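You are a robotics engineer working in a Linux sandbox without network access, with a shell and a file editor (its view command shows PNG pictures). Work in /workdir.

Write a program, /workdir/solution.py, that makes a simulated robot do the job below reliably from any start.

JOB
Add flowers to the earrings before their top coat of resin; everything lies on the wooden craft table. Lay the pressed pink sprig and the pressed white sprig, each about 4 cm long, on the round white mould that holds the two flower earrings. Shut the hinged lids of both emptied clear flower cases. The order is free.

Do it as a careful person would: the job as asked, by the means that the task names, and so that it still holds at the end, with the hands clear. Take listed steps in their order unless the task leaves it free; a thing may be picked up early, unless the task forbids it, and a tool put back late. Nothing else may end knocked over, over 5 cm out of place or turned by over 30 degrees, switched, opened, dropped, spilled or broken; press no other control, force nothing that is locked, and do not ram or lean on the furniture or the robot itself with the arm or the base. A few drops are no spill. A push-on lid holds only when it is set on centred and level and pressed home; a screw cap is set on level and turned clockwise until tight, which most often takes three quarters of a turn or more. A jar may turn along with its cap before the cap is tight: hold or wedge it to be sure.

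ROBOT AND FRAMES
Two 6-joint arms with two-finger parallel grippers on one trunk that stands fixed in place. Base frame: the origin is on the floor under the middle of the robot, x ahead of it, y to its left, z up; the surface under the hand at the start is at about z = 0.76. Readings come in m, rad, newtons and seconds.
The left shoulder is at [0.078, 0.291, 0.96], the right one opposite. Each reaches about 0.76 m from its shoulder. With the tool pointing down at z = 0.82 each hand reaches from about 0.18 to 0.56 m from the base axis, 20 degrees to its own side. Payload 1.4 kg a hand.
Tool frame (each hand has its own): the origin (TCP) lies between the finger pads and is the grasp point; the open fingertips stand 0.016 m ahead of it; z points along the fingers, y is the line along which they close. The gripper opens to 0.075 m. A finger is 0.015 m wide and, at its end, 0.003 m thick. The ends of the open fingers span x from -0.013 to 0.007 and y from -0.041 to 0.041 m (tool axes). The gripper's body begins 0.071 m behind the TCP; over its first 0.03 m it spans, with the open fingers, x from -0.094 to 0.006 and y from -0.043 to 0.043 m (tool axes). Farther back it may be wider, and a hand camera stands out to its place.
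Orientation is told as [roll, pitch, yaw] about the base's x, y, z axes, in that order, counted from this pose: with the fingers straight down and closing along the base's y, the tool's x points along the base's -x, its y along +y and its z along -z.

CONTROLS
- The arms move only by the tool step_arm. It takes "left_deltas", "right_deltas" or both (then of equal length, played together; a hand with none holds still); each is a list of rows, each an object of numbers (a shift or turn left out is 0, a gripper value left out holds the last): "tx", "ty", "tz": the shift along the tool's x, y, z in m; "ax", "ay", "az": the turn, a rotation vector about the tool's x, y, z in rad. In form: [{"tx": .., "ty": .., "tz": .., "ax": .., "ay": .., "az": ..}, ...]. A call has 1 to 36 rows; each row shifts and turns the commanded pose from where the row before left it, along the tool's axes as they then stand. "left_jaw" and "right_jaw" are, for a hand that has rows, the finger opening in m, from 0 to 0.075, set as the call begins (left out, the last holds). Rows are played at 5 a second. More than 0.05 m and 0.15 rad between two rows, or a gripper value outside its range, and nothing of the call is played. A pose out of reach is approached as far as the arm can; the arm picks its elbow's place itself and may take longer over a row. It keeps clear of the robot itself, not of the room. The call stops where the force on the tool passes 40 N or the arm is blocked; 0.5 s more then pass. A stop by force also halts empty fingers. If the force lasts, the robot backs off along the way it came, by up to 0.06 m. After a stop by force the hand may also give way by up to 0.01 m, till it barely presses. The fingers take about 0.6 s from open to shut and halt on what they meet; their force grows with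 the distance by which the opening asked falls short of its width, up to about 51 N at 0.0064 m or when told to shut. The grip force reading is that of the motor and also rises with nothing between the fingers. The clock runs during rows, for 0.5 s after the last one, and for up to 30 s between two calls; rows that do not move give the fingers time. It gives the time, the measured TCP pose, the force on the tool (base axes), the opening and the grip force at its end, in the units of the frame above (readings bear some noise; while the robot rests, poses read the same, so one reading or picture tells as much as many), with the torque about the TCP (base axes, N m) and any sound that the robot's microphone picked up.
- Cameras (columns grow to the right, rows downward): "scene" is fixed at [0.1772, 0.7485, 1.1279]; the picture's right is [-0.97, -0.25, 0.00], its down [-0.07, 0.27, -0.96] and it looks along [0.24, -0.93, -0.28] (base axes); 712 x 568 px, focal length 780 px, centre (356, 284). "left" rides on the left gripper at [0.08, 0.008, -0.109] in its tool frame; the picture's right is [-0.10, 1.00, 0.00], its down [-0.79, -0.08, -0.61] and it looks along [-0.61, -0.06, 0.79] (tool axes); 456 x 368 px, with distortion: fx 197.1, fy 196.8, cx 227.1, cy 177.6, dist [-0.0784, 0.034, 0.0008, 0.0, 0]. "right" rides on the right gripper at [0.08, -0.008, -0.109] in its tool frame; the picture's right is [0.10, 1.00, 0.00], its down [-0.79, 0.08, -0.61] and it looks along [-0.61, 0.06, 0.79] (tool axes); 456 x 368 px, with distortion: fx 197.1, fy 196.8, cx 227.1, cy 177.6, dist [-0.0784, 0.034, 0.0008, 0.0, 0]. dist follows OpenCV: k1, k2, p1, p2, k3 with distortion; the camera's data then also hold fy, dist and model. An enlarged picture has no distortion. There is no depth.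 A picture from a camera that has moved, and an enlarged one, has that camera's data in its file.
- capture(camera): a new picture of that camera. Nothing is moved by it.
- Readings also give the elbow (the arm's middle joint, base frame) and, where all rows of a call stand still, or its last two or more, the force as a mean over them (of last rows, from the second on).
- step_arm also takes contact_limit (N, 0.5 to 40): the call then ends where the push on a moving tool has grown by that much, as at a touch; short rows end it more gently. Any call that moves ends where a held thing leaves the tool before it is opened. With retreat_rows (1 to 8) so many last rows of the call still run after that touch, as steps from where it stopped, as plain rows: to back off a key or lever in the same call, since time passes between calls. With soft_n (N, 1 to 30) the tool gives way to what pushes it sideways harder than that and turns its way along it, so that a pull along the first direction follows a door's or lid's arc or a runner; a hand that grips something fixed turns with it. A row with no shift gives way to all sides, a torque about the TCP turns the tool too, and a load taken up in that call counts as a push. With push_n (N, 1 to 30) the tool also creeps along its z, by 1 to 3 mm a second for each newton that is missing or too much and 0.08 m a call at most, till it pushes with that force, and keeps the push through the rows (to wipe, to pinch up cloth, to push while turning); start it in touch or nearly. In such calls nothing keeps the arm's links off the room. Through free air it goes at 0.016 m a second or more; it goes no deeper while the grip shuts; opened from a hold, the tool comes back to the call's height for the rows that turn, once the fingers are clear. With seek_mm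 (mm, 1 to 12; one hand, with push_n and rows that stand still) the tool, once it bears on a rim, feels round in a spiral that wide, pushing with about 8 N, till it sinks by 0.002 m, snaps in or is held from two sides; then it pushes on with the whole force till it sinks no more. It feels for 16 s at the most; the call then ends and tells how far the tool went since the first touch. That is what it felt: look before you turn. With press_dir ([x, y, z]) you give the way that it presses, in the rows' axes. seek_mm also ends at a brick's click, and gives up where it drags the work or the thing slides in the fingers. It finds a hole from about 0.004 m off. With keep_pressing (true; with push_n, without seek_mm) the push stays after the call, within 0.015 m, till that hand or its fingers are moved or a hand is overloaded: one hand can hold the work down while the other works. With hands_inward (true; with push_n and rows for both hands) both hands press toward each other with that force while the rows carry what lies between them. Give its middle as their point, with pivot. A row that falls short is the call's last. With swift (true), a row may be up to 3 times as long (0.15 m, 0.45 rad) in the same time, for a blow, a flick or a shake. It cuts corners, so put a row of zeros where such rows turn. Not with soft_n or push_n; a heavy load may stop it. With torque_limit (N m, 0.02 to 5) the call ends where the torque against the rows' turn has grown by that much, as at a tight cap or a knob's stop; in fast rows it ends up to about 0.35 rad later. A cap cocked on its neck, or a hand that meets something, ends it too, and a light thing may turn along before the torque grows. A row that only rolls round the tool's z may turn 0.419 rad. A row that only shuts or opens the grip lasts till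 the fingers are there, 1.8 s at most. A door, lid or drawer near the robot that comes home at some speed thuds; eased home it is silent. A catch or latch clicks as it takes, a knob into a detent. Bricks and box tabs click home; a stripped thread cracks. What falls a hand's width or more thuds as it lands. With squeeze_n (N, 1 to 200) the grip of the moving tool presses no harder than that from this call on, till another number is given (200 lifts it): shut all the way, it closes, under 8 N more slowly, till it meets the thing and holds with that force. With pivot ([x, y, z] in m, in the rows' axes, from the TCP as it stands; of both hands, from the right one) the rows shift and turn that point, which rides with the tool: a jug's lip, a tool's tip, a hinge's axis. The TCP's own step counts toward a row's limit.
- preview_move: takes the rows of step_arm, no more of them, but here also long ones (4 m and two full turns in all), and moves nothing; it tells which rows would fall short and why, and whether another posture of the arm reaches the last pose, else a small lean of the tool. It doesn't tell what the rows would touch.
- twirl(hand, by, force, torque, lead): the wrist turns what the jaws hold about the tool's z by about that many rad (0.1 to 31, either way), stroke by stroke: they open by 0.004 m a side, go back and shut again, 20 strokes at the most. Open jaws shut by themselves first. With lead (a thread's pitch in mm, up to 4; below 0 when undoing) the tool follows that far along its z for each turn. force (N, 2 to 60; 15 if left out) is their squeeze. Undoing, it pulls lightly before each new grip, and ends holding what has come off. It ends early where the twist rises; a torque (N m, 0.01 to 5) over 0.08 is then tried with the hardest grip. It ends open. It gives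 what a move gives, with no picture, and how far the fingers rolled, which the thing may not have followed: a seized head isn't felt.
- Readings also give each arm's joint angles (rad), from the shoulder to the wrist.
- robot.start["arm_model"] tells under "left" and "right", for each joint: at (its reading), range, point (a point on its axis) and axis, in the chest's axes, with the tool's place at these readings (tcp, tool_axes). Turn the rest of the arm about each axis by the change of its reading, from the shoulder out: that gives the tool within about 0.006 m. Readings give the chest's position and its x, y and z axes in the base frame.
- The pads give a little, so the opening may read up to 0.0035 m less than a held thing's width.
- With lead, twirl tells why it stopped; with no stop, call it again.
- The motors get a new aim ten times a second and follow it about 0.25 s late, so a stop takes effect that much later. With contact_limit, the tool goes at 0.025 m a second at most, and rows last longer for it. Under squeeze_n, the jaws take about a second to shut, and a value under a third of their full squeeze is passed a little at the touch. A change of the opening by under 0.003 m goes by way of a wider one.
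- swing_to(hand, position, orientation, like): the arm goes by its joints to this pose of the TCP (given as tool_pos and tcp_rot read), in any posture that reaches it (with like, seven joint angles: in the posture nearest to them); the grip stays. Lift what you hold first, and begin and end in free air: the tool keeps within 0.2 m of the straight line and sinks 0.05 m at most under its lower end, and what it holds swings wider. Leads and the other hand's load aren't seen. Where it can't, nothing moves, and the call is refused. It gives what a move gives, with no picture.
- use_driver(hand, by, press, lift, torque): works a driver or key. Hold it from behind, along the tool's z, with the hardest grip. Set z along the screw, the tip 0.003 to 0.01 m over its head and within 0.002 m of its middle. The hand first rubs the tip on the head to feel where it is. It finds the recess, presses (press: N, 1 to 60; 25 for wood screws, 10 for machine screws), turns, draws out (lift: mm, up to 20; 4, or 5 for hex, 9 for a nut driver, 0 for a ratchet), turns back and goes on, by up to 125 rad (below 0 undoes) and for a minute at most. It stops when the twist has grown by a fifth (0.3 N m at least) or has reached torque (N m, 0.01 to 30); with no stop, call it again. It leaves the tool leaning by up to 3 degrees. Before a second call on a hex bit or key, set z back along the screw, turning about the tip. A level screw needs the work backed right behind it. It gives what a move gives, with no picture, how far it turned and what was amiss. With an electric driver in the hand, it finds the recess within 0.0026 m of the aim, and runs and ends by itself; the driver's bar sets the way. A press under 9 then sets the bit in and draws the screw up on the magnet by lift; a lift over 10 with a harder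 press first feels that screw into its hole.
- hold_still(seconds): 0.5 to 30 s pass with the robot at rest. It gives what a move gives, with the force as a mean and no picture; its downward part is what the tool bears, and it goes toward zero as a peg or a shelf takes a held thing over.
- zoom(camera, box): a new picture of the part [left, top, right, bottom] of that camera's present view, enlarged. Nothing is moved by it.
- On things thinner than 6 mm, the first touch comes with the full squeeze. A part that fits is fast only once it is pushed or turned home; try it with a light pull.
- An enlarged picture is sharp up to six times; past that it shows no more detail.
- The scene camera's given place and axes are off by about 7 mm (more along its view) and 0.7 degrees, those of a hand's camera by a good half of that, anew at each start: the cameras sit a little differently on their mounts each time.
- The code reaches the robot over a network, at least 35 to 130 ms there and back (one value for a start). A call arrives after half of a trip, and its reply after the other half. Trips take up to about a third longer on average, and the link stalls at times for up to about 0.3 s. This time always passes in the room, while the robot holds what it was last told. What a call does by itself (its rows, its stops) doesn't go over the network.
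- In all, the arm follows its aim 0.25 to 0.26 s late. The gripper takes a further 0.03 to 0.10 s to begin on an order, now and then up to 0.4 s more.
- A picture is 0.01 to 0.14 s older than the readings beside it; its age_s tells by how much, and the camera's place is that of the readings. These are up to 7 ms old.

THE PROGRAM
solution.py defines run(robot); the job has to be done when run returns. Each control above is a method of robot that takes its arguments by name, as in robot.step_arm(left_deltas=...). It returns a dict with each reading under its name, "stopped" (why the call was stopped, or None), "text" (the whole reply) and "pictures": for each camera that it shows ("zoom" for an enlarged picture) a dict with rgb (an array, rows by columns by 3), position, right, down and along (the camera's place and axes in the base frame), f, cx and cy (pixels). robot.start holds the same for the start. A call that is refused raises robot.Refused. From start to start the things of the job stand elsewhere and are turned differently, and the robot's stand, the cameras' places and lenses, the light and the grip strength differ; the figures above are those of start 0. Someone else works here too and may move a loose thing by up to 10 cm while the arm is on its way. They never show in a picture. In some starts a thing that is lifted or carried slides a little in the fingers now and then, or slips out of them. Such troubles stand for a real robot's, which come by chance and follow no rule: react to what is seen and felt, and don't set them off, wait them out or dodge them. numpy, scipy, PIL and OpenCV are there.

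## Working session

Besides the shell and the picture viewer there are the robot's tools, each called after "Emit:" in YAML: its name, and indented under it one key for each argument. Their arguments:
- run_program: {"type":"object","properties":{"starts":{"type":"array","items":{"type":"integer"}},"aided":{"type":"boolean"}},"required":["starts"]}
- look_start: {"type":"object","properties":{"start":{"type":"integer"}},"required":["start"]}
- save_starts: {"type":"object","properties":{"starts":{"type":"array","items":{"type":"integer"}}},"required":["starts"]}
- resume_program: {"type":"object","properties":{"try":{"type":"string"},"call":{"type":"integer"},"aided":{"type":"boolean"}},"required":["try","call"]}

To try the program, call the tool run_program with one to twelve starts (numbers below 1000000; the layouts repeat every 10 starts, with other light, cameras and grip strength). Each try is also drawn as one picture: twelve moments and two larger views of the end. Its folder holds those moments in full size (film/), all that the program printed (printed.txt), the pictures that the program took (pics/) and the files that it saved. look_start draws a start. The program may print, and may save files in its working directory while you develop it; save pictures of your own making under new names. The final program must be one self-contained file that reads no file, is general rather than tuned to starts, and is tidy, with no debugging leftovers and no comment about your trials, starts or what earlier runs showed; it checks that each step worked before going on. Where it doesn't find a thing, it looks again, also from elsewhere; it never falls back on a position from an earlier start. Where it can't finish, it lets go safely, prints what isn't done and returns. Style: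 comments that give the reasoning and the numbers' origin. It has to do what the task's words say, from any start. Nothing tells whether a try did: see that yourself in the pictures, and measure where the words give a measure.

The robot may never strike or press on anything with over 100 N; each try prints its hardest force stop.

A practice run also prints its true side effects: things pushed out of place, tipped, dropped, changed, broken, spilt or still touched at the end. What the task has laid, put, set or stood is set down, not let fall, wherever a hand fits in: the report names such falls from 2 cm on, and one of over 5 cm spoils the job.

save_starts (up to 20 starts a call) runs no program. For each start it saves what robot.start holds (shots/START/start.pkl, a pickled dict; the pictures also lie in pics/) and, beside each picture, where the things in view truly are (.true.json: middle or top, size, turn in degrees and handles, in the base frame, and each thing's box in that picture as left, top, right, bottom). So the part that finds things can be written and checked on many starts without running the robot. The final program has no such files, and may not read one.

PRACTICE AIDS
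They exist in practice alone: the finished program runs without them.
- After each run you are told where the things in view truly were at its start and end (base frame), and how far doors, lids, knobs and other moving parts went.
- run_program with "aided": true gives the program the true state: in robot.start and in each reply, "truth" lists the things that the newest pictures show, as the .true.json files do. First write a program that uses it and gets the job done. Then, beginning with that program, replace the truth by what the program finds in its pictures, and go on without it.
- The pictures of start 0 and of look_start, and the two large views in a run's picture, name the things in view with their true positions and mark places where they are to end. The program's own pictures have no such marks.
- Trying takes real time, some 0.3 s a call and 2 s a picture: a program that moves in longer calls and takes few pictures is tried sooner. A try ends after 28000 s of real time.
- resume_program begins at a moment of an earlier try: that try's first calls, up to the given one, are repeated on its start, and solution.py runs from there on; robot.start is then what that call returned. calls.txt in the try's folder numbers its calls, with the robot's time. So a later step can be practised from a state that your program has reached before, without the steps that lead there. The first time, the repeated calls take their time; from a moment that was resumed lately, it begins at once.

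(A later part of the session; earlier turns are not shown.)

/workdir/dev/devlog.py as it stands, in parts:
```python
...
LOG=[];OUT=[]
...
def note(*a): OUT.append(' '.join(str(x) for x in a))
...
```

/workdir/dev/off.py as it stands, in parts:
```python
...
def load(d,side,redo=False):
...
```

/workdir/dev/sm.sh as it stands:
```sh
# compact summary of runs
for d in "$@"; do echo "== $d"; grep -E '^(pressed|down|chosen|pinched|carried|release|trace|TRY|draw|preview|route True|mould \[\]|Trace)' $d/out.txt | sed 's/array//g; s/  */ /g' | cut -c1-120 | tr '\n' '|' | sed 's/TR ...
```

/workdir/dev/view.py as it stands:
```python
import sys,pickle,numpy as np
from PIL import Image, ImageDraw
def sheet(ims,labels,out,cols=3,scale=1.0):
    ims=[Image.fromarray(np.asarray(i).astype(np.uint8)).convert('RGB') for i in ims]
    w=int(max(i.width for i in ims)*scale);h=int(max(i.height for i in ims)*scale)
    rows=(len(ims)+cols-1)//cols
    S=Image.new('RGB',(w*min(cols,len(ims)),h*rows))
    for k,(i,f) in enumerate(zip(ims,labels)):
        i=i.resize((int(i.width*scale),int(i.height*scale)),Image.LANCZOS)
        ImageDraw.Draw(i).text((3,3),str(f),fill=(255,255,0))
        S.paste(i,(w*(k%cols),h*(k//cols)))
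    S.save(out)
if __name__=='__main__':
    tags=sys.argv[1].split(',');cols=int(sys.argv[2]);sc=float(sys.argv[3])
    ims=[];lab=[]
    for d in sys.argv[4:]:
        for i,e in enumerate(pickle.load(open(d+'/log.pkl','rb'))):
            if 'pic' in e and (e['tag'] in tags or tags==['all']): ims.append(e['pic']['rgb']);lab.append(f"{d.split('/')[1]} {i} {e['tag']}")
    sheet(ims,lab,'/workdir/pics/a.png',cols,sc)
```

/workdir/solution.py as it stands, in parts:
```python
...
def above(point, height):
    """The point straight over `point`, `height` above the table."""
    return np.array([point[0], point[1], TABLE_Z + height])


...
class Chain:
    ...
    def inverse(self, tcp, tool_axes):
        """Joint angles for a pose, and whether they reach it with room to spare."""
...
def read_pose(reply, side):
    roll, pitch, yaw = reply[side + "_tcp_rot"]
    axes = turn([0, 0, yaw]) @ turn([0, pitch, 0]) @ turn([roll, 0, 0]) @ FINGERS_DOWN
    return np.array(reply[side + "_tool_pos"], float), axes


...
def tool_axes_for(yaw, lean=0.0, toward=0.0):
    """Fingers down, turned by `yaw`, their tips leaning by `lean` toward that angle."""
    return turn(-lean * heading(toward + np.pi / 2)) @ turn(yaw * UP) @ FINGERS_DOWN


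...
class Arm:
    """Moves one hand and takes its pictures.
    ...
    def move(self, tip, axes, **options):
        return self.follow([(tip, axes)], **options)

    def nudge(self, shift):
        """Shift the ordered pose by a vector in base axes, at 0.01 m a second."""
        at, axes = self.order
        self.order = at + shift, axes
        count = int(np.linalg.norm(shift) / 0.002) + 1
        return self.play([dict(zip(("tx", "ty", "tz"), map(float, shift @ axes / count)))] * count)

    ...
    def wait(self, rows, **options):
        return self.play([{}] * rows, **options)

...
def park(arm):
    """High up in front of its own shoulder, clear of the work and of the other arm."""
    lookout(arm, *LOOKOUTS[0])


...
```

Emit:
run_program:
  starts: [2,3,4,5,6,9]

```text
start 2: the program ran to its end; ended at 154 s after 123 calls; force stops 0; side effects: none; picture: runs/008_start2/film.png
truly, at the start (base frame, m): pressed sprig middle [0.317, -0.283, 0.761], turned -140.0 degrees; round silicone mould middle [0.5, -0.3, 0.765], turned -90.0 degrees; pressed sprig middle [0.361, -0.273, 0.761], turned 5.0 degrees; pink flower case lid middle [0.49, 0.105, 0.803], turned to 110.0 degrees (shut 0.0, open 125.0); white flower case lid middle [0.485, 0.205, 0.803], turned to 110.0 degrees (shut 0.0, open 125.0); white flower case middle [0.445, 0.205, 0.767], turned -90.0 degrees; pink flower case middle [0.45, 0.105, 0.767], turned -90.0 degrees; tweezers middle [0.47, -0.078, 0.764], turned 7.0 degrees; tweezer leaf middle [0.461, -0.074, 0.764], turned to -0.0 degrees (shut 0.0, open 5.0); agate palette middle [0.507, -0.219, 0.763], turned -90.0 degrees; flower earring middle [0.505, -0.282, 0.769], turned -90.0 degrees; teardrop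 mould middle [0.48, 0.31, 0.764], turned -90.0 degrees; flower dish middle [0.455, -0.005, 0.767], turned -90.0 degrees; flower earring middle [0.502, -0.318, 0.769], turned -90.0 degrees; nozzle collar middle [0.565, -0.301, 0.779], turned 48.0 degrees; silicone spatula middle [0.581, 0.317, 0.764], turned -20.0 degrees
truly, at the end (base frame, m): pressed sprig middle [0.501, -0.287, 0.772], turned -174.0 degrees; round silicone mould middle [0.5, -0.3, 0.765], turned -90.0 degrees; pressed sprig middle [0.501, -0.312, 0.772], turned 2.0 degrees; pink flower case lid middle [0.443, 0.104, 0.775], turned to -0.0 degrees (shut 0.0, open 125.0); white flower case lid middle [0.438, 0.205, 0.775], turned to -0.0 degrees (shut 0.0, open 125.0); flower earring middle [0.502, -0.318, 0.769], turned -90.0 degrees; white flower case middle [0.439, 0.205, 0.767], turned -90.0 degrees; flower earring middle [0.505, -0.282, 0.769], turned -90.0 degrees; teardrop mould middle [0.48, 0.31, 0.764], turned -90.0 degrees; pointed cap middle [0.47, -0.465, 0.784], turned -90.0 degrees; agate palette middle [0.507, -0.219, 0.763], turned -90.0 degrees; nozzle collar middle [0.565, -0.301, 0.779], turned 48.0 degrees; pink flower case middle [0.445, 0.104, 0.767], turned -90.0 degrees; tweezers middle [0.47, -0.078, 0.764], turned 7.0 degrees; tweezer leaf middle [0.461, -0.074, 0.764], turned to -0.0 degrees (shut 0.0, open 5.0); finished ring middle [0.465, -0.557, 0.765], turned -70.0 degrees
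truly, parts that move: pink flower case lid turns from 0 (shut) to 125 (open) degrees: 110 at the start, 0 to 110 on the way, -0 at the end; white flower case lid turns from 0 (shut) to 125 (open) degrees: 110 at the start, -0 to 110 on the way, -0 at the end; tweezer leaf turns from 0 (shut) to 5 (open) degrees: -0 at the start, -0 to -0 on the way, -0 at the end; thirty second key slides from 0 (shut) to 2 (open) mm: -0 at the start, -0 to -0 on the way, -0 at the end; lamp drawer slides from 0 (shut) to 125 (open) mm: 0 at the start, 0 to 0 on the way, 0 at the end; stop key slides from 0 (shut) to 2 (open) mm: -0 at the start, -0 to -0 on the way, -0 at the end
Done.

start 3: the program ran to its end; ended at 222 s after 183 calls; force stops 0; side effects: none; picture: runs/008_start3/film.png
truly, at the start (base frame, m): pressed sprig middle [0.384, -0.294, 0.761], turned 103.0 degrees; round silicone mould middle [0.5, -0.35, 0.765], turned -90.0 degrees; pressed sprig middle [0.271, -0.189, 0.761], turned 137.0 degrees; pink flower case lid middle [0.49, 0.055, 0.803], turned to 110.0 degrees (shut 0.0, open 125.0); white flower case lid middle [0.485, 0.155, 0.803], turned to 110.0 degrees (shut 0.0, open 125.0); pink flower case middle [0.45, 0.055, 0.767], turned -90.0 degrees; white flower case middle [0.445, 0.155, 0.767], turned -90.0 degrees; flower dish middle [0.455, -0.055, 0.767], turned -90.0 degrees; tweezer leaf middle [0.461, -0.124, 0.764], turned to -0.0 degrees (shut 0.0, open 5.0); tweezers middle [0.47, -0.128, 0.764], turned 7.0 degrees; teardrop mould middle [0.48, 0.26, 0.764], turned -90.0 degrees; agate palette middle [0.507, -0.269, 0.763], turned -90.0 degrees; flower earring middle [0.505, -0.332, 0.769], turned -90.0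 degrees; silicone spatula middle [0.581, 0.267, 0.764], turned -20.0 degrees; flower earring middle [0.502, -0.368, 0.769], turned -90.0 degrees; thirty second key middle [0.698, 0.082, 0.847], slid to -0.0 (shut 0.0, open 0.002)
truly, at the end (base frame, m): pressed sprig middle [0.499, -0.367, 0.772], turned 178.0 degrees; round silicone mould middle [0.5, -0.351, 0.765], turned -90.0 degrees; pressed sprig middle [0.496, -0.332, 0.772], turned -159.0 degrees; pink flower case lid middle [0.443, 0.054, 0.775], turned to -0.0 degrees (shut 0.0, open 125.0); white flower case lid middle [0.439, 0.154, 0.775], turned to -0.0 degrees (shut 0.0, open 125.0); teardrop mould middle [0.48, 0.26, 0.764], turned -90.0 degrees; flower earring middle [0.505, -0.333, 0.769], turned -90.0 degrees; flower earring middle [0.502, -0.369, 0.769], turned -90.0 degrees; white flower case middle [0.44, 0.154, 0.767], turned -90.0 degrees; agate palette middle [0.507, -0.269, 0.763], turned -90.0 degrees; pointed cap middle [0.47, -0.515, 0.784], turned -90.0 degrees; tweezers middle [0.47, -0.128, 0.764], turned 7.0 degrees; tweezer leaf middle [0.461, -0.124, 0.764], turned to -0.0 degrees (shut 0.0, open 5.0); nozzle collar middle [0.565, -0.351, 0.779], turned 48.0 degrees; silicone spatula middle [0.581, 0.267, 0.764], turned -20.0 degrees; pink flower case middle [0.444, 0.054, 0.767], turned -90.0 degrees
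truly, parts that move: pink flower case lid turns from 0 (shut) to 125 (open) degrees: 110 at the start, -0 to 110 on the way, -0 at the end; white flower case lid turns from 0 (shut) to 125 (open) degrees: 110 at the start, -0 to 110 on the way, -0 at the end; tweezer leaf turns from 0 (shut) to 5 (open) degrees: -0 at the start, -0 to -0 on the way, -0 at the end; thirty second key slides from 0 (shut) to 2 (open) mm: -0 at the start, -0 to -0 on the way, -0 at the end; sixty second key slides from 0 (shut) to 2 (open) mm: -0 at the start, -0 to -0 on the way, -0 at the end; two minute key slides from 0 (shut) to 2 (open) mm: -0 at the start, -0 to -0 on the way, -0 at the end; stop key slides from 0 (shut) to 2 (open) mm: -0 at the start, -0 to -0 on the way, -0 at the end; lamp drawer slides from 0 (shut) to 125 (open) mm: 0 at the start, 0 to 0 on the way, 0 at the end
Not done: the pink sprig is not seen lying on the mould

start 4: the program ran to its end; ended at 281 s after 238 calls; force stops 0; side effects: none; picture: runs/008_start4/film.png
truly, at the start (base frame, m): pressed sprig middle [0.43, -0.211, 0.761], turned -176.0 degrees; round silicone mould middle [0.5, -0.3, 0.765], turned -90.0 degrees; pressed sprig middle [0.224, -0.187, 0.761], turned -177.0 degrees; pink flower case lid middle [0.49, 0.105, 0.803], turned to 110.0 degrees (shut 0.0, open 125.0); white flower case lid middle [0.485, 0.205, 0.803], turned to 110.0 degrees (shut 0.0, open 125.0); pointed cap middle [0.47, -0.465, 0.784], turned -90.0 degrees; finished ring middle [0.465, -0.557, 0.765], turned -70.0 degrees; trinket dish middle [0.465, -0.575, 0.767], turned -90.0 degrees; finished ring middle [0.465, -0.592, 0.765], turned -10.0 degrees; torch button middle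 [0.422, -0.685, 0.773], slid to -0.0 (shut 0.0, open 0.002); curing torch middle [0.47, -0.685, 0.773], turned 0.0 degrees; mixing cup middle [0.57, -0.535, 0.78], turned -90.0 degrees; white flower case middle [0.445, 0.205, 0.767], turned -90.0 degrees; flower earring middle [0.502, -0.318, 0.769], turned -90.0 degrees; pink flower case middle [0.45, 0.105, 0.767], turned -90.0 degrees; mixing cup middle [0.6, -0.59, 0.78], turned -90.0 degrees
truly, at the end (base frame, m): pressed sprig middle [0.503, -0.313, 0.772], turned -178.0 degrees; round silicone mould middle [0.501, -0.298, 0.765], turned -91.0 degrees; pressed sprig middle [0.224, -0.187, 0.761], turned -177.0 degrees; pink flower case lid middle [0.444, 0.105, 0.775], turned to -0.0 degrees (shut 0.0, open 125.0); white flower case lid middle [0.44, 0.205, 0.775], turned to -0.0 degrees (shut 0.0, open 125.0); teardrop mould middle [0.48, 0.31, 0.764], turned -90.0 degrees; white flower case middle [0.441, 0.205, 0.767], turned -90.0 degrees; flower earring middle [0.502, -0.316, 0.769], turned -91.0 degrees; flower earring middle [0.506, -0.281, 0.769], turned -91.0 degrees; pointed cap middle [0.47, -0.465, 0.784], turned -90.0 degrees; agate palette middle [0.507, -0.219, 0.763], turned -90.0 degrees; pink flower case middle [0.445, 0.105, 0.767], turned -90.0 degrees; silicone spatula middle [0.581, 0.317, 0.764], turned -20.0 degrees; nozzle collar middle [0.565, -0.301, 0.779], turned 48.0 degrees; tweezers middle [0.47, -0.078, 0.764], turned 7.0 degrees; tweezer leaf middle [0.461, -0.074, 0.764], turned to -0.0 degrees (shut 0.0, open 5.0)
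truly, parts that move: pink flower case lid turns from 0 (shut) to 125 (open) degrees: 110 at the start, -0 to 110 on the way, -0 at the end; white flower case lid turns from 0 (shut) to 125 (open) degrees: 110 at the start, -0 to 110 on the way, -0 at the end; torch button slides from 0 (shut) to 2 (open) mm: -0 at the start, -0 to -0 on the way, -0 at the end; tweezer leaf turns from 0 (shut) to 5 (open) degrees: -0 at the start, -0 to -0 on the way, -0 at the end; thirty second key slides from 0 (shut) to 2 (open) mm: -0 at the start, -0 to -0 on the way, -0 at the end; sixty second key slides from 0 (shut) to 2 (open) mm: -0 at the start, -0 to -0 on the way, -0 at the end; two minute key slides from 0 (shut) to 2 (open) mm: -0 at the start, -0 to -0 on the way, -0 at the end; stop key slides from 0 (shut) to 2 (open) mm: -0 at the start, -0 to -0 on the way, -0 at the end
Not done: the pink sprig is not seen lying on the mould; the white sprig is not seen lying on the mould

start 5: the program ran to its end; ended at 236 s after 183 calls; force stops 0; side effects: none; picture: runs/008_start5/film.png
truly, at the start (base frame, m): pressed sprig middle [0.415, -0.008, 0.761], turned -43.0 degrees; round silicone mould middle [0.55, -0.25, 0.765], turned -90.0 degrees; pressed sprig middle [0.468, -0.242, 0.761], turned -81.0 degrees; pink flower case lid middle [0.54, 0.155, 0.803], turned to 110.0 degrees (shut 0.0, open 125.0); white flower case lid middle [0.535, 0.255, 0.803], turned to 110.0 degrees (shut 0.0, open 125.0); tweezers middle [0.52, -0.028, 0.764], turned 7.0 degrees; tweezer leaf middle [0.511, -0.024, 0.764], turned to -0.0 degrees (shut 0.0, open 5.0); flower dish middle [0.505, 0.045, 0.767], turned -90.0 degrees; pink flower case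 middle [0.5, 0.155, 0.767], turned -90.0 degrees; agate palette middle [0.557, -0.169, 0.763], turned -90.0 degrees; white flower case middle [0.495, 0.255, 0.767], turned -90.0 degrees; flower earring middle [0.555, -0.232, 0.769], turned -90.0 degrees; flower earring middle [0.552, -0.268, 0.769], turned -90.0 degrees; nozzle collar middle [0.615, -0.251, 0.779], turned 48.0 degrees; teardrop mould middle [0.53, 0.36, 0.764], turned -90.0 degrees; pointed cap middle [0.52, -0.415, 0.784], turned -90.0 degrees
truly, at the end (base frame, m): pressed sprig middle [0.545, -0.249, 0.772], turned 56.0 degrees; round silicone mould middle [0.55, -0.249, 0.765], turned -89.0 degrees; pressed sprig middle [0.547, -0.26, 0.772], turned -37.0 degrees; pink flower case lid middle [0.495, 0.155, 0.775], turned to -0.0 degrees (shut 0.0, open 125.0); white flower case lid middle [0.489, 0.255, 0.775], turned to -0.0 degrees (shut 0.0, open 125.0); white flower case middle [0.49, 0.255, 0.767], turned -89.0 degrees; pointed cap middle [0.52, -0.415, 0.784], turned -90.0 degrees; teardrop mould middle [0.53, 0.36, 0.764], turned -90.0 degrees; flower earring middle [0.551, -0.267, 0.769], turned -89.0 degrees; flower earring middle [0.554, -0.231, 0.769], turned -90.0 degrees; pink flower case middle [0.496, 0.155, 0.767], turned -90.0 degrees; finished ring middle [0.515, -0.507, 0.765], turned -70.0 degrees; agate palette middle [0.557, -0.169, 0.763], turned -90.0 degrees; trinket dish middle [0.515, -0.525, 0.767], turned -90.0 degrees; finished ring middle [0.515, -0.542, 0.765], turned -10.0 degrees; nozzle collar middle [0.615, -0.251, 0.779], turned 48.0 degrees
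truly, parts that move: pink flower case lid turns from 0 (shut) to 125 (open) degrees: 110 at the start, -0 to 110 on the way, -0 at the end; white flower case lid turns from 0 (shut) to 125 (open) degrees: 110 at the start, -0 to 110 on the way, -0 at the end; tweezer leaf turns from 0 (shut) to 5 (open) degrees: -0 at the start, -0 to -0 on the way, -0 at the end; sixty second key slides from 0 (shut) to 2 (open) mm: -0 at the start, -0 to -0 on the way, -0 at the end; two minute key slides from 0 (shut) to 2 (open) mm: -0 at the start, -0 to -0 on the way, -0 at the end; lamp drawer slides from 0 (shut) to 125 (open) mm: 0 at the start, 0 to 0 on the way, 0 at the end; stop key slides from 0 (shut) to 2 (open) mm: -0 at the start, -0 to -0 on the way, -0 at the end; thirty second key slides from 0 (shut) to 2 (open) mm: -0 at the start, -0 to -0 on the way, -0 at the end
Not done: the pink sprig is not seen lying on the mould

start 6: the program ran to its end; ended at 350 s after 290 calls; force stops 0; side effects: none; picture: runs/008_start6/film.png
truly, at the start (base frame, m): pressed sprig middle [0.297, -0.184, 0.761], turned 72.0 degrees; round silicone mould middle [0.55, -0.3, 0.765], turned -90.0 degrees; pressed sprig middle [0.378, -0.285, 0.761], turned -101.0 degrees; pink flower case lid middle [0.54, 0.105, 0.803], turned to 110.0 degrees (shut 0.0, open 125.0); white flower case lid middle [0.535, 0.205, 0.803], turned to 110.0 degrees (shut 0.0, open 125.0); pink flower case middle [0.5, 0.105, 0.767], turned -90.0 degrees; tweezer leaf middle [0.511, -0.074, 0.764], turned to -0.0 degrees (shut 0.0, open 5.0); tweezers middle [0.52, -0.078, 0.764], turned 7.0 degrees; white flower case middle [0.495, 0.205, 0.767], turned -90.0 degrees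; flower dish middle [0.505, -0.005, 0.767], turned -90.0 degrees; agate palette middle [0.557, -0.219, 0.763], turned -90.0 degrees; teardrop mould middle [0.53, 0.31, 0.764], turned -90.0 degrees; flower earring middle [0.555, -0.282, 0.769], turned -90.0 degrees; flower earring middle [0.552, -0.318, 0.769], turned -90.0 degrees; nozzle collar middle [0.615, -0.301, 0.779], turned 48.0 degrees; silicone spatula middle [0.631, 0.317, 0.764], turned -20.0 degrees
truly, at the end (base frame, m): pressed sprig middle [0.543, -0.294, 0.772], turned 56.0 degrees; round silicone mould middle [0.553, -0.3, 0.765], turned -91.0 degrees; pressed sprig middle [0.553, -0.314, 0.772], turned -162.0 degrees; pink flower case lid middle [0.494, 0.105, 0.775], turned to -0.0 degrees (shut 0.0, open 125.0); white flower case lid middle [0.489, 0.204, 0.775], turned to -0.0 degrees (shut 0.0, open 125.0); white flower case middle [0.491, 0.204, 0.767], turned -90.0 degrees; teardrop mould middle [0.53, 0.31, 0.764], turned -90.0 degrees; flower earring middle [0.554, -0.318, 0.769], turned -91.0 degrees; pointed cap middle [0.52, -0.465, 0.784], turned -90.0 degrees; flower earring middle [0.558, -0.282, 0.769], turned -91.0 degrees; agate palette middle [0.557, -0.219, 0.763], turned -90.0 degrees; pink flower case middle [0.495, 0.105, 0.767], turned -90.0 degrees; tweezers middle [0.52, -0.078, 0.764], turned 7.0 degrees; nozzle collar middle [0.615, -0.301, 0.779], turned 48.0 degrees; tweezer leaf middle [0.511, -0.074, 0.764], turned to -0.0 degrees (shut 0.0, open 5.0); finished ring middle [0.515, -0.557, 0.765], turned -70.0 degrees
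truly, parts that move: pink flower case lid turns from 0 (shut) to 125 (open) degrees: 110 at the start, -0 to 110 on the way, -0 at the end; white flower case lid turns from 0 (shut) to 125 (open) degrees: 110 at the start, -0 to 110 on the way, -0 at the end; tweezer leaf turns from 0 (shut) to 5 (open) degrees: -0 at the start, -0 to -0 on the way, -0 at the end; thirty second key slides from 0 (shut) to 2 (open) mm: -0 at the start, -0 to -0 on the way, -0 at the end; sixty second key slides from 0 (shut) to 2 (open) mm: -0 at the start, -0 to -0 on the way, -0 at the end; two minute key slides from 0 (shut) to 2 (open) mm: -0 at the start, -0 to -0 on the way, -0 at the end; lamp drawer slides from 0 (shut) to 125 (open) mm: 0 at the start, 0 to 0 on the way, 0 at the end; stop key slides from 0 (shut) to 2 (open) mm: -0 at the start, -0 to -0 on the way, -0 at the end
Not done: the pink sprig is not seen lying on the mould; the white sprig is not seen lying on the mould

start 9: the program ran to its end; ended at 212 s after 165 calls; force stops 0; side effects: none; picture: runs/008_start9/film.png
truly, at the start (base frame, m): pressed sprig middle [0.401, -0.273, 0.761], turned 150.0 degrees; round silicone mould middle [0.55, -0.25, 0.765], turned -90.0 degrees; pressed sprig middle [0.254, -0.178, 0.761], turned -1.0 degrees; pink flower case lid middle [0.54, 0.155, 0.803], turned to 110.0 degrees (shut 0.0, open 125.0); white flower case lid middle [0.535, 0.255, 0.803], turned to 110.0 degrees (shut 0.0, open 125.0); white flower case middle [0.495, 0.255, 0.767], turned -90.0 degrees; pink flower case middle [0.5, 0.155, 0.767], turned -90.0 degrees; tweezers middle [0.52, -0.028, 0.764], turned 7.0 degrees; tweezer leaf middle [0.511, -0.024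, 0.764], turned to -0.0 degrees (shut 0.0, open 5.0); flower dish middle [0.505, 0.045, 0.767], turned -90.0 degrees; teardrop mould middle [0.53, 0.36, 0.764], turned -90.0 degrees; agate palette middle [0.557, -0.169, 0.763], turned -90.0 degrees; flower earring middle [0.555, -0.232, 0.769], turned -90.0 degrees; flower earring middle [0.552, -0.268, 0.769], turned -90.0 degrees; silicone spatula middle [0.631, 0.367, 0.764], turned -20.0 degrees; nozzle collar middle [0.615, -0.251, 0.779], turned 48.0 degrees
truly, at the end (base frame, m): pressed sprig middle [0.557, -0.264, 0.772], turned -172.0 degrees; round silicone mould middle [0.55, -0.251, 0.765], turned -90.0 degrees; pressed sprig middle [0.558, -0.249, 0.772], turned 110.0 degrees; pink flower case lid middle [0.489, 0.156, 0.775], turned to -0.0 degrees (shut 0.0, open 125.0); white flower case lid middle [0.488, 0.255, 0.775], turned to -0.0 degrees (shut 0.0, open 125.0); white flower case middle [0.489, 0.255, 0.767], turned -90.0 degrees; pointed cap middle [0.52, -0.415, 0.784], turned -90.0 degrees; teardrop mould middle [0.53, 0.36, 0.764], turned -90.0 degrees; flower earring middle [0.551, -0.269, 0.769], turned -90.0 degrees; pink flower case middle [0.49, 0.156, 0.767], turned -90.0 degrees; flower earring middle [0.555, -0.233, 0.769], turned -90.0 degrees; trinket dish middle [0.515, -0.525, 0.767], turned -90.0 degrees; agate palette middle [0.557, -0.169, 0.763], turned -90.0 degrees; finished ring middle [0.515, -0.542, 0.765], turned -10.0 degrees; nozzle collar middle [0.615, -0.251, 0.779], turned 48.0 degrees; silicone spatula middle [0.631, 0.367, 0.764], turned -20.0 degrees
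truly, parts that move: pink flower case lid turns from 0 (shut) to 125 (open) degrees: 110 at the start, -0 to 110 on the way, -0 at the end; white flower case lid turns from 0 (shut) to 125 (open) degrees: 110 at the start, -0 to 110 on the way, -0 at the end; tweezer leaf turns from 0 (shut) to 5 (open) degrees: -0 at the start, -0 to -0 on the way, -0 at the end; thirty second key slides from 0 (shut) to 2 (open) mm: -0 at the start, -0 to -0 on the way, -0 at the end; sixty second key slides from 0 (shut) to 2 (open) mm: -0 at the start, -0 to -0 on the way, -0 at the end; two minute key slides from 0 (shut) to 2 (open) mm: -0 at the start, -0 to -0 on the way, -0 at the end; lamp drawer slides from 0 (shut) to 125 (open) mm: 0 at the start, 0 to 0 on the way, 0 at the end; stop key slides from 0 (shut) to 2 (open) mm: -0 at the start, -0 to -0 on the way, -0 at the end
Done.
```

```bash
cd /workdir && sh dev/sm.sh runs/008_*
```

```text
== runs/008_start2
pressed True 0.0154|pressed True 0.0159|
TRY pink 0 False|chosen 0.3 wrist 36 lean 0.0|down True [ 0.6 -0.1 -1.4]|pinched True 0.0161 21.6 None|chosen 0.0 wrist -2 lean 0.0|carried True 0.0161 None|release True [ 0.7 -0.3 1.2]|trace 0.96 (([-0.0044, -0.0031, 0. ]), 9)|
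TRY white 0 False|chosen 0.0 wrist -3 lean 0.0|down True [-0.5 0.4 -1.3]|pinched True 0.0156 21.9 None|chosen 0.2 wrist 2 lean 0.0|carried True 0.0156 None|release True [-0.2 0.8 1.2]|trace 0.97 (([-0.0008, -0.0001, 0. ]), 0)|trace 0.96 (([-0.0025, 0.0023, 0. ]), 3)|
== runs/008_start3
pressed True 0.0155|pressed True 0.0162|
TRY pink 0 False|chosen 0.7 wrist -83 lean 0.0|down True [-0.3 0.6 0. ]|pinched True 0.0157 24.8 None|chosen 0.0 wrist 2 lean 0.0|carried True 0.0157 None|release True [-0.1 0.6 1.9]|trace 1.0 (([-0.0156, 0.0036, 0. ]), -3)|
TRY white 0 False|chosen 0.7 wrist -78 lean 0.0|down True [0.2 0.1 0.9]|pinched True 0.015 19.2 None|chosen 0.0 wrist -2 lean 0.0|carried True 0.015 None|release True [-0.1 0. 1.9]|trace 1.0 (([-0.0022, -0.005 , 0. ]), 3)|trace 0.93 (([-0.0114, -0.0011, 0. ]), 24)|
TRY pink 1 True|chosen 5.2 wrist -34 lean 0.0|trace 1.0 (([0. , 0.0004, 0. ]), 0)|down True [0.1 0.1 1.5]|pinched False 0.0128 0.0 None|trace 0.94 (([0.0029, 0.0013, 0. ]), 0)|
TRY pink 2 False|trace 0.96 (([ 0.0005, -0.0003, 0. ]), 0)|
== runs/008_start4
pressed True 0.0146|pressed True 0.0163|
TRY pink 0 False|chosen 0.1 wrist -12 lean 0.0|down True [-0. 0.1 -0.6]|pinched True 0.0159 21.3 None|chosen 0.0 wrist 2 lean 0.0|carried True 0.0159 None|release True [ 0.2 -0.4 0.7]|trace 1.0 (([-0.016, 0.001, 0. ]), -3)|
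TRY white 0 False|chosen 0.3 wrist -35 lean 0.0|trace 1.0 (([-0.0012, -0.0003, 0. ]), 0)|
TRY pink 1 True|chosen 11.2 wrist 35 lean 0.0|trace 1.0 (([-0.0007, 0.0012, 0. ]), 0)|down True [ 0.5 -0.1 0.4]|pinched False 0.0131 0.3 None|
TRY white 1 False|chosen 0.3 wrist -35 lean 0.0|
TRY pink 2 False|
TRY white 2 False|chosen 0.3 wrist -35 lean 0.0|
TRY white 3 False|chosen 0.3 wrist -35 lean 0.0|
TRY white 4 False|chosen 0.3 wrist -35 lean 0.0|
TRY white 5 False|chosen 0.3 wrist -35 lean 0.0|
TRY white 6 False|chosen 0.3 wrist -35 lean 0.0|
== runs/008_start5
pressed True 0.0151|pressed True 0.0149|
TRY pink 0 False|chosen 0.7 wrist -83 lean 0.0|down True [-0.2 0.6 2.2]|pinched True 0.0158 34.0 None|chosen 0.4 wrist 43 lean 0.0|carried True 0.0158 None|release True [2.3 0. 7. ]|trace 1.0 (([0.0121, 0.0084, 0. ]), -3)|
TRY white 0 False|chosen 0.8 wrist -88 lean 0.0|down True [ 0.1 -0.7 -0.3]|pinched True 0.0159 28.5 None|chosen 0.4 wrist -43 lean 0.0|carried True 0.0159 None|release True [ 2.8 0.3 11.8]|trace 1.0 (([-0.0037, 0.0001, 0. ]), 0)|trace 0.95 (([0.0004, 0.0017, 0. ]), 0)|
TRY pink 1 True|chosen 5.3 wrist -117 lean 0.0|trace 1.0 (([0.0011, 0. , 0. ]), 0)|down True [ 0.2 -0.3 0.6]|pinched False 0.0129 0.3 None|trace 0.96 (([ 0.0016, -0.0018, 0. ]), 0)|
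TRY pink 2 False|trace 0.97 (([0.0005, 0.0006, 0. ]), 0)|
== runs/008_start6
pressed True 0.0151|pressed True 0.0155|
TRY pink 0 False|chosen 0.4 wrist 42 lean 0.0|down True [-0.1 -0. -0.7]|pinched True 0.0161 21.8 None|chosen 0.5 wrist 58 lean 0.0|carried True 0.0161 None|release True [1.4 0.2 3.7]|trace 1.0 (([0.0055, 0.0127, 0. ]), -3)|
TRY white 0 False|chosen 0.7 wrist 78 lean 0.0|down True [ 0.1 0.1 -0.7]|pinched True 0.0157 21.7 None|chosen 0.1 wrist 17 lean 0.0|carried True 0.0157 None|release True [-0.8 0.2 1.1]|trace 1.0 (([ 0.0051, -0.0026, 0. ]), -6)|trace 0.89 (([-0.0038, -0.0012, 0. ]), 3)|
TRY pink 1 True|chosen 6.2 wrist -108 lean 0.0|trace 0.98 (([-0.0031, -0.0002, 0. ]), 3)|down True [ 0.1 0.1 -0.8]|pinched False 0.0127 0.4 None|trace 1.0 (([-0.0131, 0.0062, 0. ]), 33)|
TRY pink 2 False|trace 1.0 (([-0.0011, -0.0007, 0. ]), 0)|
TRY white 1 True|chosen 4.5 wrist 29 lean 0.0|trace 1.0 (([-0.0003, 0.0028, 0. ]), 0)|down True [0.3 0.1 0.9]|pinched False 0.0133 0.0 None|
TRY white 2 False|
== runs/008_start9
pressed True 0.0164|pressed True 0.0163|
TRY pink 0 False|chosen 0.3 wrist -39 lean 0.0|down True [ 0.5 -0.4 -0.3]|pinched True 0.0157 26.4 None|chosen 0.0 wrist 2 lean 0.0|carried True 0.0157 None|release True [ 6. 0.3 19.4]|trace 1.0 (([-0.0159, -0.0014, 0. ]), -3)|
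TRY white 0 False|chosen 0.3 wrist -34 lean 0.0|down True [0.6 1.2 1. ]|pinched False 0.0131 0.4 None|trace 1.0 (([-0.0024, -0.0001, 0. ]), 0)|
TRY white 1 False|chosen 0.0 wrist -5 lean 0.0|down True [-0.3 -0. -0. ]|pinched True 0.0156 26.7 None|chosen 1.1 wrist 103 lean 0.0|carried True 0.0156 None|release True [ 0.1 -0.5 0.4]|trace 1.0 (([ 0.0141, -0.001 , 0. ]), 9)|trace 0.79 (([-0.0105, 0.005 , 0. ]), 0)|
```

```bash
cd /workdir && grep -B3 -m1 '^release' runs/008_start9/out.txt | cut -c1-330;  grep -B3 '^release' runs/008_start5/out.txt | cut -c1-330; grep -A14 -m1 'TRY white' runs/008_start4/out.txt | cut -c1-250; grep -B9 'pinched False' runs/008_start9/out.txt | cut -c1-200; cat > dev/vt.py <<'E'
# python3 dev/vt.py COLS SCALE TAG MAXPER runs...   pictures by tag
import sys,pickle,cv2
sys.path.insert(0,'dev')
from view import sheet
ims=[];lab=[]
for d in sys.argv[5:]:
    L=pickle.load(open(d+'/log.pkl','rb'));n=int(sys.argv[4])
    I=[i for i,e in enumerate(L) if e['tag'] in sys.argv[3].split(',')]
    for i in (I[:n] if n>0 else I[n:]):
        ims.append(cv2.resize(L[i]['pic']['rgb'],(456,370),interpolation=cv2.INTER_AREA));lab.append(f"{d[5:]} {i}")
sheet(ims,lab,'pics/a.png',int(sys.argv[1]),float(sys.argv[2]))
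E
python3 dev/vt.py 5 0.65 inspect,come_down_on 4 runs/008_start[23459]
```

```text
mould [(0.35, array([ 0.5491, -0.2408,  0.771 ]))] 34
  mv ease_to r 115.0 tip [ 0.5358 -0.2584  0.0168] lag [-2.9 -2.4 -7.8] [-0.3  1.2 -0.1] F [-4.4, -0.9, -1.0] w 0.0157 26.9  
  mv ease_to r 116.0 tip [ 0.545  -0.2557  0.0304] lag [ 3.5 -1.4  5.8] [-0.1 -0.8  0.1] F [-8.0, -1.0, 0.2] w 0.0157 26.6  
release True [ 6.   0.3 19.4]
  mv ease_to r 117.4 tip [ 0.5491 -0.234   0.0167] lag [-3.2  0.1 -4. ] [-0.3  0.6 -0.4] F [-3.5, 0.3, -0.1] w 0.0158 33.1  
  mv ease_to r 118.3 tip [ 0.5506 -0.2337  0.0178] lag [-4.2  0.1 -1.8] [-0.2  0.2 -0.4] F [-2.1, 0.3, 0.1] w 0.0158 33.5  
  mv ease_to r 119.6 tip [ 0.5548 -0.2335  0.018 ] lag [-1.6  0.1  3.7] [-0.  -0.7 -0.3] F [4.4, 1.5, -1.3] w 0.0158 33.2  
release True [2.3 0.  7. ]
--
  mv ease_to r 147.8 tip [ 0.5596 -0.2719  0.0295] lag [ 2.  -2.9  4.9] [ 0.  -1.1 -0.3] F [2.2, -0.2, 0.5] w 0.0159 28.6  
  mv ease_to r 149.5 tip [ 0.5519 -0.2699  0.012 ] lag [-3.7 -2.8 -3.5] [ 0.   0.4 -0.1] F [6.0, -0.9, 0.2] w 0.0159 29.0  
  mv ease_to r 150.5 tip [ 0.5601 -0.2688  0.0228] lag [ 0.2 -2.3  7.2] [ 0.  -1.1 -0.1] F [-3.2, -1.4, 1.1] w 0.0159 28.6  
release True [ 2.8  0.3 11.8]
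TRY white 0 False
visit white 0 [ 0.215 -0.189  0.761] 0.23
  mv hover r 122.1 tip [ 0.2554 -0.1605  0.0995] lag [ 0.3 -0.  -0.6] [0.2 0.3 0.1] F [5.1, 2.7, 0.2] w 0.0747 0.0  
  pic 38 look_closer
sprig white [ 0.2146 -0.1883  0.761 ] 0.172 1 0.133
  pic 39 search
options [0.3, 0.8, 1.0, 1.4]
chosen 0.3 wrist -35 lean 0.0
  mv come_down_on r 124.2 tip [ 0.2155 -0.1873  0.1002] lag [-0.1  1.   0.1] [0.1 0.2 0.6] F [3.0, 2.5, 0.3] w 0.0358 0.1  
  mv come_down_on r 125.5 tip [ 0.216  -0.1864  0.0275] lag [0.3 1.8 2.4] [ 0.4 -0.1  0.4] F [-1.5, -0.2, 1.8] w 0.0358 0.1  
  pic 40 come_down_on
  mv let_go r 126.8 tip [ 0.2162 -0.1864  0.0266] lag [0.4 1.8 1.5] [ 0.3 -0.1  0.2] F [-0.25, 0.3, 1.75] w 0.0239 0.0  
  mv rise r 128.6 tip [ 0.214  -0.1875  0.0971] lag [-2.1 -1.  -2.9] [0.  0.6 0.1] F [0.0, -0.7, -2.4] w 0.0239 0.0  
visit mould 0 [ 0.506 -0.303  0.771] 0.36
  mv hover r 131.7 tip [ 0.506  -0.3028  0.1045] lag [0.2 0.8 4.3] [-0.2 -0.3 -0. ] F [-12.5, 0.6, -1.0] w 0.0748 0.0  
  mv come_down_on r 129.9 tip [ 0.2655 -0.1708  0.0283] lag [0.8 1.3 3.2] [ 0.1 -0.2  0.3] F [-1.76, -0.58, 1.42] w 0.0241 0.0  
  mv ease_to r 130.8 tip [ 0.2668 -0.1714  0.02  ] lag [2.  2.1 4.9] [ 0.2 -0.4  0.2] F [-0.2, 0.3, 1.7] w 0.0241 0.2  
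  mv ease_to r 132.4 tip [ 0.2652 -0.1724  0.0088] lag [1.9 2.7 2.6] [ 0.2 -0.4  0.2] F [0.0, 0.9, 1.2] w 0.0241 0.1  
  mv ease_to r 133.4 tip [ 0.2645 -0.1729  0.0059] lag [1.6 3.1 2.5] [ 0.2 -0.4  0.2] F [-0.2, 0.8, 1.9] w 0.0241 0.1  
  mv ease_to r 134.4 tip [ 0.2647 -0.1746  0.0031] lag [1.6 1.9 2.6] [ 0.2 -0.4  0.2] F [-0.4, 0.6, 2.1] w 0.0241 0.0  
  mv bear_down r 135.6 tip [ 0.2652 -0.1747  0.0011] lag [2.  1.8 5.6] [ 0.2 -0.4  0.2] F [-1.5, -0.6, 6.0] w 0.0241 0.1  
  mv bear_down r 136.3 tip [ 0.2653 -0.1749  0.001 ] lag [2.1 1.6 7.5] [ 0.2 -0.4  0.2] F [-1.4, 1.1, 7.5] w 0.0241 0.4  
down True [0.6 1.2 1. ]
  mv pinch r 138.1 tip [ 0.2654 -0.1759  0.0008] lag [2.3 0.5 7.3] [ 0.3 -0.2  0.1] F [-1.15, 0.13, 7.84] w 0.0131 0.4  
pinched False 0.0131 0.4 None
```

View /workdir/pics/a.png

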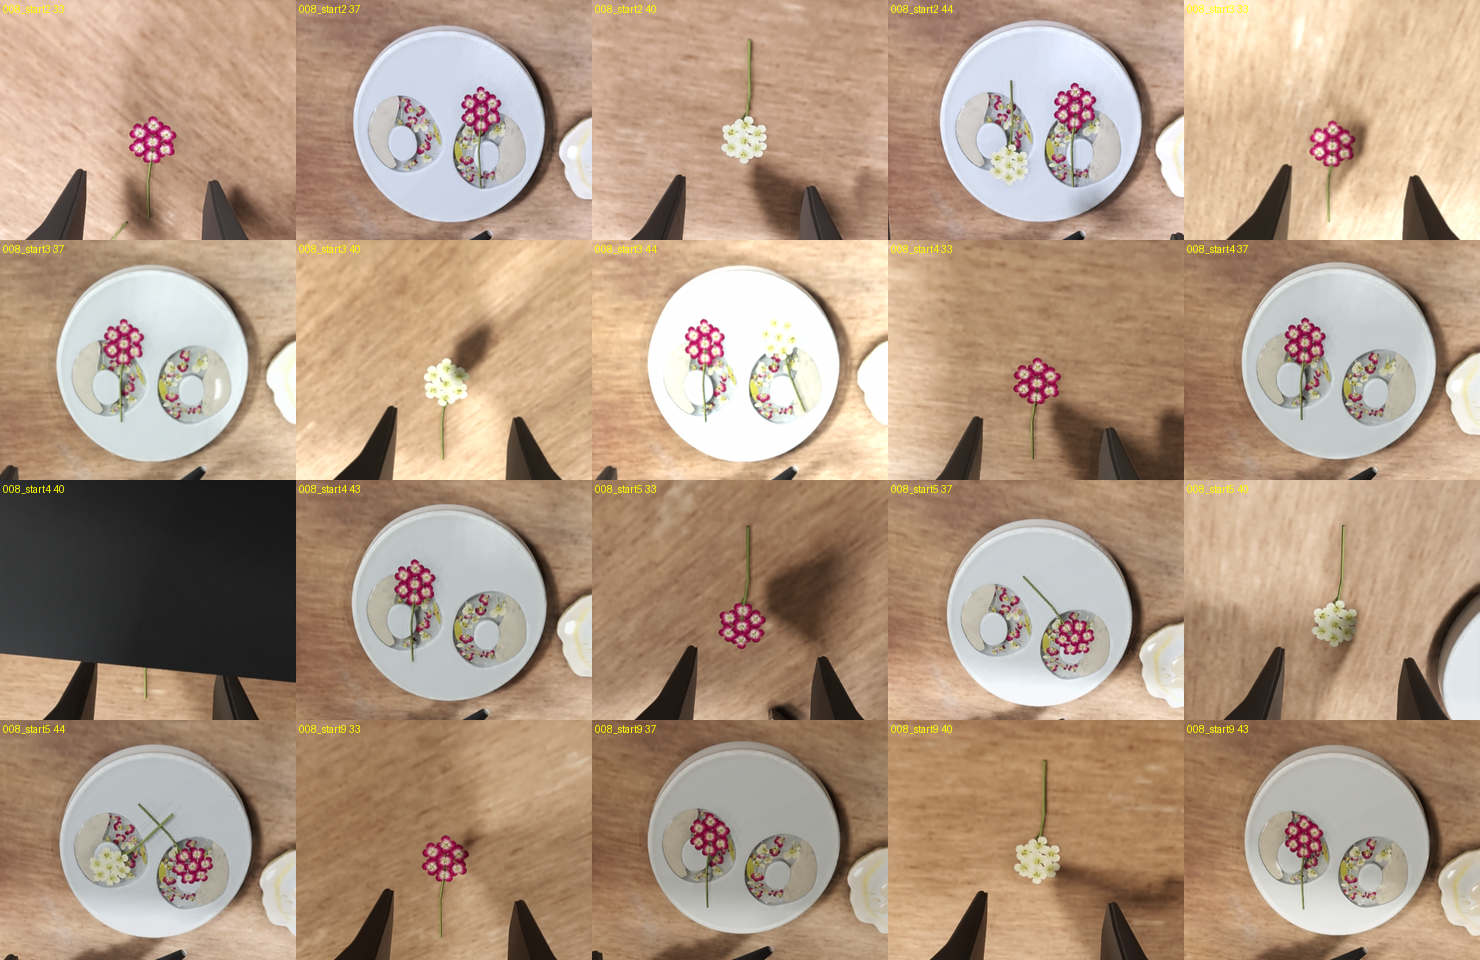

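```bash
cd /workdir && cat > dev/e5.py <<'E'
def run(robot):
    arm=Arm(robot,'right');park(arm)
    last=[None]
    def rec(tag):
        qc=arm.chain.inverse(*arm.order)[0];qm=arm.chain.inverse(*read_pose(arm.reply,'right'))[0]
        d=qc-last[0] if last[0] is not None else qc*0;last[0]=qc
        k=[0,1,3,4]
        note('J',f'{tag:14s}','dcmd',(d[k]*1000).round(0),'lag',((qm-qc)[k]*1000).round(0),'mm',((read_pose(arm.reply,'right')[0]-arm.order[0])*1000).round(1))
    arm.move(above((0.53,-0.3),0.09),tool_axes_for(0.7));rec('go')
    arm.wait(3);rec('wait')
    for s in [(0,0,-10),(0,0,-3),(0,0,-1),(-1,0,0),(-2,0,0),(-3,0,0),(-5,0,0),(1,0,0),(2,0,0),(3,0,0),(0,0,1),(0,0,2),(0,0,5),(0,0,10),None,(0,0,-1),(0,0,-2),(0,0,-5),(-3,0,-5),(3,0,-5),None,(0,1,0),(0,2,0),(0,-1,0),(0,-2,0),(0,-4,0),'jaw',(0,0,-2)]:
        if s is None: arm.wait(10)
        elif s=='jaw': arm.wait(3,jaw=0.02)
        else: arm.nudge(np.array(s)/1000)
        rec(str(s))
E
cat src/[abcd]_*.py dev/e5.py dev/devlog.py > solution.py
```

```text
(no output)
```

Emit:
run_program:
  starts: [9]
  aided: true

```text
start 9: the program ran to its end; ended at 39 s after 31 calls; force stops 0; side effects: none; picture: runs/009_start9/film.png
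truly, at the start (base frame, m): pressed sprig middle [0.401, -0.273, 0.761], turned 150.0 degrees; round silicone mould middle [0.55, -0.25, 0.765], turned -90.0 degrees; pressed sprig middle [0.254, -0.178, 0.761], turned -1.0 degrees; pink flower case lid middle [0.54, 0.155, 0.803], turned to 110.0 degrees (shut 0.0, open 125.0); white flower case lid middle [0.535, 0.255, 0.803], turned to 110.0 degrees (shut 0.0, open 125.0); white flower case middle [0.495, 0.255, 0.767], turned -90.0 degrees; pink flower case middle [0.5, 0.155, 0.767], turned -90.0 degrees; tweezers middle [0.52, -0.028, 0.764], turned 7.0 degrees; tweezer leaf middle [0.511, -0.024, 0.764], turned to -0.0 degrees (shut 0.0, open 5.0); flower dish middle [0.505, 0.045, 0.767], turned -90.0 degrees; teardrop mould middle [0.53, 0.36, 0.764], turned -90.0 degrees; agate palette middle [0.557, -0.169, 0.763], turned -90.0 degrees; flower earring middle [0.555, -0.232, 0.769], turned -90.0 degrees; flower earring middle [0.552, -0.268, 0.769], turned -90.0 degrees; silicone spatula middle [0.631, 0.367, 0.764], turned -20.0 degrees; nozzle collar middle [0.615, -0.251, 0.779], turned 48.0 degrees
truly, at the end (base frame, m): pressed sprig middle [0.401, -0.273, 0.761], turned 150.0 degrees; round silicone mould middle [0.55, -0.25, 0.765], turned -90.0 degrees; pressed sprig middle [0.254, -0.178, 0.761], turned -1.0 degrees; pink flower case lid middle [0.54, 0.155, 0.803], turned to 110.0 degrees (shut 0.0, open 125.0); white flower case lid middle [0.535, 0.255, 0.803], turned to 110.0 degrees (shut 0.0, open 125.0); flower earring middle [0.552, -0.268, 0.769], turned -90.0 degrees; flower earring middle [0.555, -0.232, 0.769], turned -90.0 degrees; nozzle collar middle [0.615, -0.251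, 0.779], turned 48.0 degrees; pointed cap middle [0.52, -0.415, 0.784], turned -90.0 degrees; agate palette middle [0.557, -0.169, 0.763], turned -90.0 degrees; resin bottle middle [0.668, -0.298, 0.78], turned 48.0 degrees; mixing cup middle [0.62, -0.485, 0.78], turned -90.0 degrees; stir stick middle [0.742, -0.293, 0.762], turned 173.0 degrees; white flower case middle [0.495, 0.255, 0.767], turned -90.0 degrees; pink flower case middle [0.5, 0.155, 0.767], turned -90.0 degrees; tweezers middle [0.52, -0.028, 0.764], turned 7.0 degrees
truly, parts that move: pink flower case lid turns from 0 (shut) to 125 (open) degrees: 110 at the start, 110 to 110 on the way, 110 at the end; white flower case lid turns from 0 (shut) to 125 (open) degrees: 110 at the start, 110 to 110 on the way, 110 at the end; tweezer leaf turns from 0 (shut) to 5 (open) degrees: -0 at the start, -0 to -0 on the way, -0 at the end
```

```bash
cd /workdir && grep -h '^J' runs/009_*/out.txt
```

```text
J go             dcmd [0. 0. 0. 0.] lag [-2. -4. -9.  7.] mm [ 0.6 -0.9  4. ]
J wait           dcmd [0. 0. 0. 0.] lag [-2. -5. -9.  6.] mm [ 1.  -0.7  4.5]
J (0, 0, -10)    dcmd [ -0.  -6.  51. -45.] lag [ -2.   9. -25.  14.] mm [ 1.5 -0.7  2. ]
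J (0, 0, -3)     dcmd [ -0.  -1.  14. -13.] lag [ -1.  13. -17.  13.] mm [-0.6 -0.5 -1.6]
J (0, 0, -1)     dcmd [-0. -0.  4. -4.] lag [ -1.  10. -15.  11.] mm [-0.2 -0.4 -1. ]
J (-1, 0, 0)     dcmd [ 0. -8. 16. -8.] lag [ -2.  21. -27.  17.] mm [-0.2 -0.7 -3.1]
J (-2, 0, 0)     dcmd [  0. -16.  30. -14.] lag [ -2.  28. -22.  16.] mm [-1.8 -0.5 -7.2]
J (-3, 0, 0)     dcmd [  0. -23.  43. -21.] lag [ -2.  30. -26.  18.] mm [-1.4 -0.9 -6.9]
J (-5, 0, 0)     dcmd [  1. -34.  63. -30.] lag [ -2.  27. -21.  14.] mm [-1.  -0.7 -7. ]
J (1, 0, 0)      dcmd [ -0.   6. -12.   6.] lag [ -2.  22. -10.  11.] mm [-2.5 -0.8 -7.1]
J (2, 0, 0)      dcmd [ -0.  13. -25.  12.] lag [-2.  8. -3.  3.] mm [-1.  -0.9 -2.9]
J (3, 0, 0)      dcmd [ -0.  22. -41.  19.] lag [ -2. -13.  10.  -3.] mm [-0.3 -0.8  3.3]
J (0, 0, 1)      dcmd [ 0. -0. -4.  4.] lag [-1. -3. -7.  5.] mm [ 0.9 -0.   3.2]
J (0, 0, 2)      dcmd [ 0. -0. -8.  8.] lag [-1. -4. -3.  4.] mm [ 0.1 -0.3  2.6]
J (0, 0, 5)      dcmd [  0.   0. -21.  20.] lag [-0. -6.  5. -1.] mm [-0.2 -0.2  1.6]
J (0, 0, 10)     dcmd [  0.   3. -46.  43.] lag [-0. -5. -8.  7.] mm [ 0.6 -0.1  4.2]
J None           dcmd [0. 0. 0. 0.] lag [ -0.  -3. -12.   8.] mm [ 0.8 -0.   4.2]
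J (0, 0, -1)     dcmd [-0. -1.  5. -4.] lag [ -0.  -5. -13.   9.] mm [ 1.1 -0.   5.2]
J (0, 0, -2)     dcmd [-0. -1. 10. -9.] lag [-3. -3. -5.  9.] mm [-0.6 -1.5  2.9]
J (0, 0, -5)     dcmd [ -0.  -2.  23. -21.] lag [-0. -3.  5. -3.] mm [-0.2 -0.2  0.3]
J (-3, 0, -5)    dcmd [  0. -23.  64. -41.] lag [-1. 16.  8. -4.] mm [-2.8 -0.5 -8.9]
J (3, 0, -5)     dcmd [ -0.  22. -23.   0.] lag [-1. -5. 10. -3.] mm [-1.  -0.4  0. ]
J None           dcmd [0. 0. 0. 0.] lag [-1. -6. 11. -5.] mm [-0.8 -0.4  0.1]
J (0, 1, 0)      dcmd [ 2.  0. -1.  0.] lag [-2. -7. 12. -5.] mm [-0.8 -0.9  0.1]
J (0, 2, 0)      dcmd [ 4.  0. -0.  0.] lag [-3. -7. 13. -6.] mm [-0.9 -1.4  0. ]
J (0, -1, 0)     dcmd [-2.  0. -1.  0.] lag [-1. -7. 14. -6.] mm [-0.9 -0.6  0.1]
J (0, -2, 0)     dcmd [-4. -1.  2. -1.] lag [-1. -6. 11. -5.] mm [-0.8 -0.2  0.2]
J (0, -4, 0)     dcmd [-8. -2.  3. -1.] lag [ 5. -3.  7. -4.] mm [-0.6  2.7 -0.4]
J jaw            dcmd [0. 0. 0. 0.] lag [ 5. -3.  4. -2.] mm [-0.4  2.5  0.6]
J (0, 0, -2)     dcmd [-0.  0.  7. -8.] lag [ 5. -5. -1.  3.] mm [-0.2  2.5  2.4]
```

```bash
cd /workdir && grep -n -E '13[5-8]\.[0-9]' runs/008_start9/calls.txt | cut -c1-140; cat > dev/e6.py <<'E'
def run(robot):
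    P=np.array(robot.start['right_tool_pos'])
    for cam,box in (('right',[170,95,290,192]),('right',[0,0,456,368]),('scene',[400,100,712,350]),('scene',[0,0,712,568])):
        LOG.append(dict(tag=cam,pic=robot.zoom(camera=cam,box=box)['pictures']['zoom'],r={}))
    r=robot.step_arm(right_deltas=[{}]*3,right_jaw=0.019)
    LOG.append(dict(tag='19',pic=robot.zoom(camera='right',box=[170,95,290,192])['pictures']['zoom'],r={}))
    r=robot.step_arm(right_deltas=[{}]*3,right_jaw=0.013);print(r['right_width'])
    LOG.append(dict(tag='13',pic=robot.zoom(camera='right',box=[170,95,290,192])['pictures']['zoom'],r={}))
E
cat src/[abcd]_*.py dev/e6.py dev/devlog.py > solution.py
```

```text
103:103 135.6 s step_arm
104:104 136.3 s step_arm
105:105 138.1 s step_arm
```

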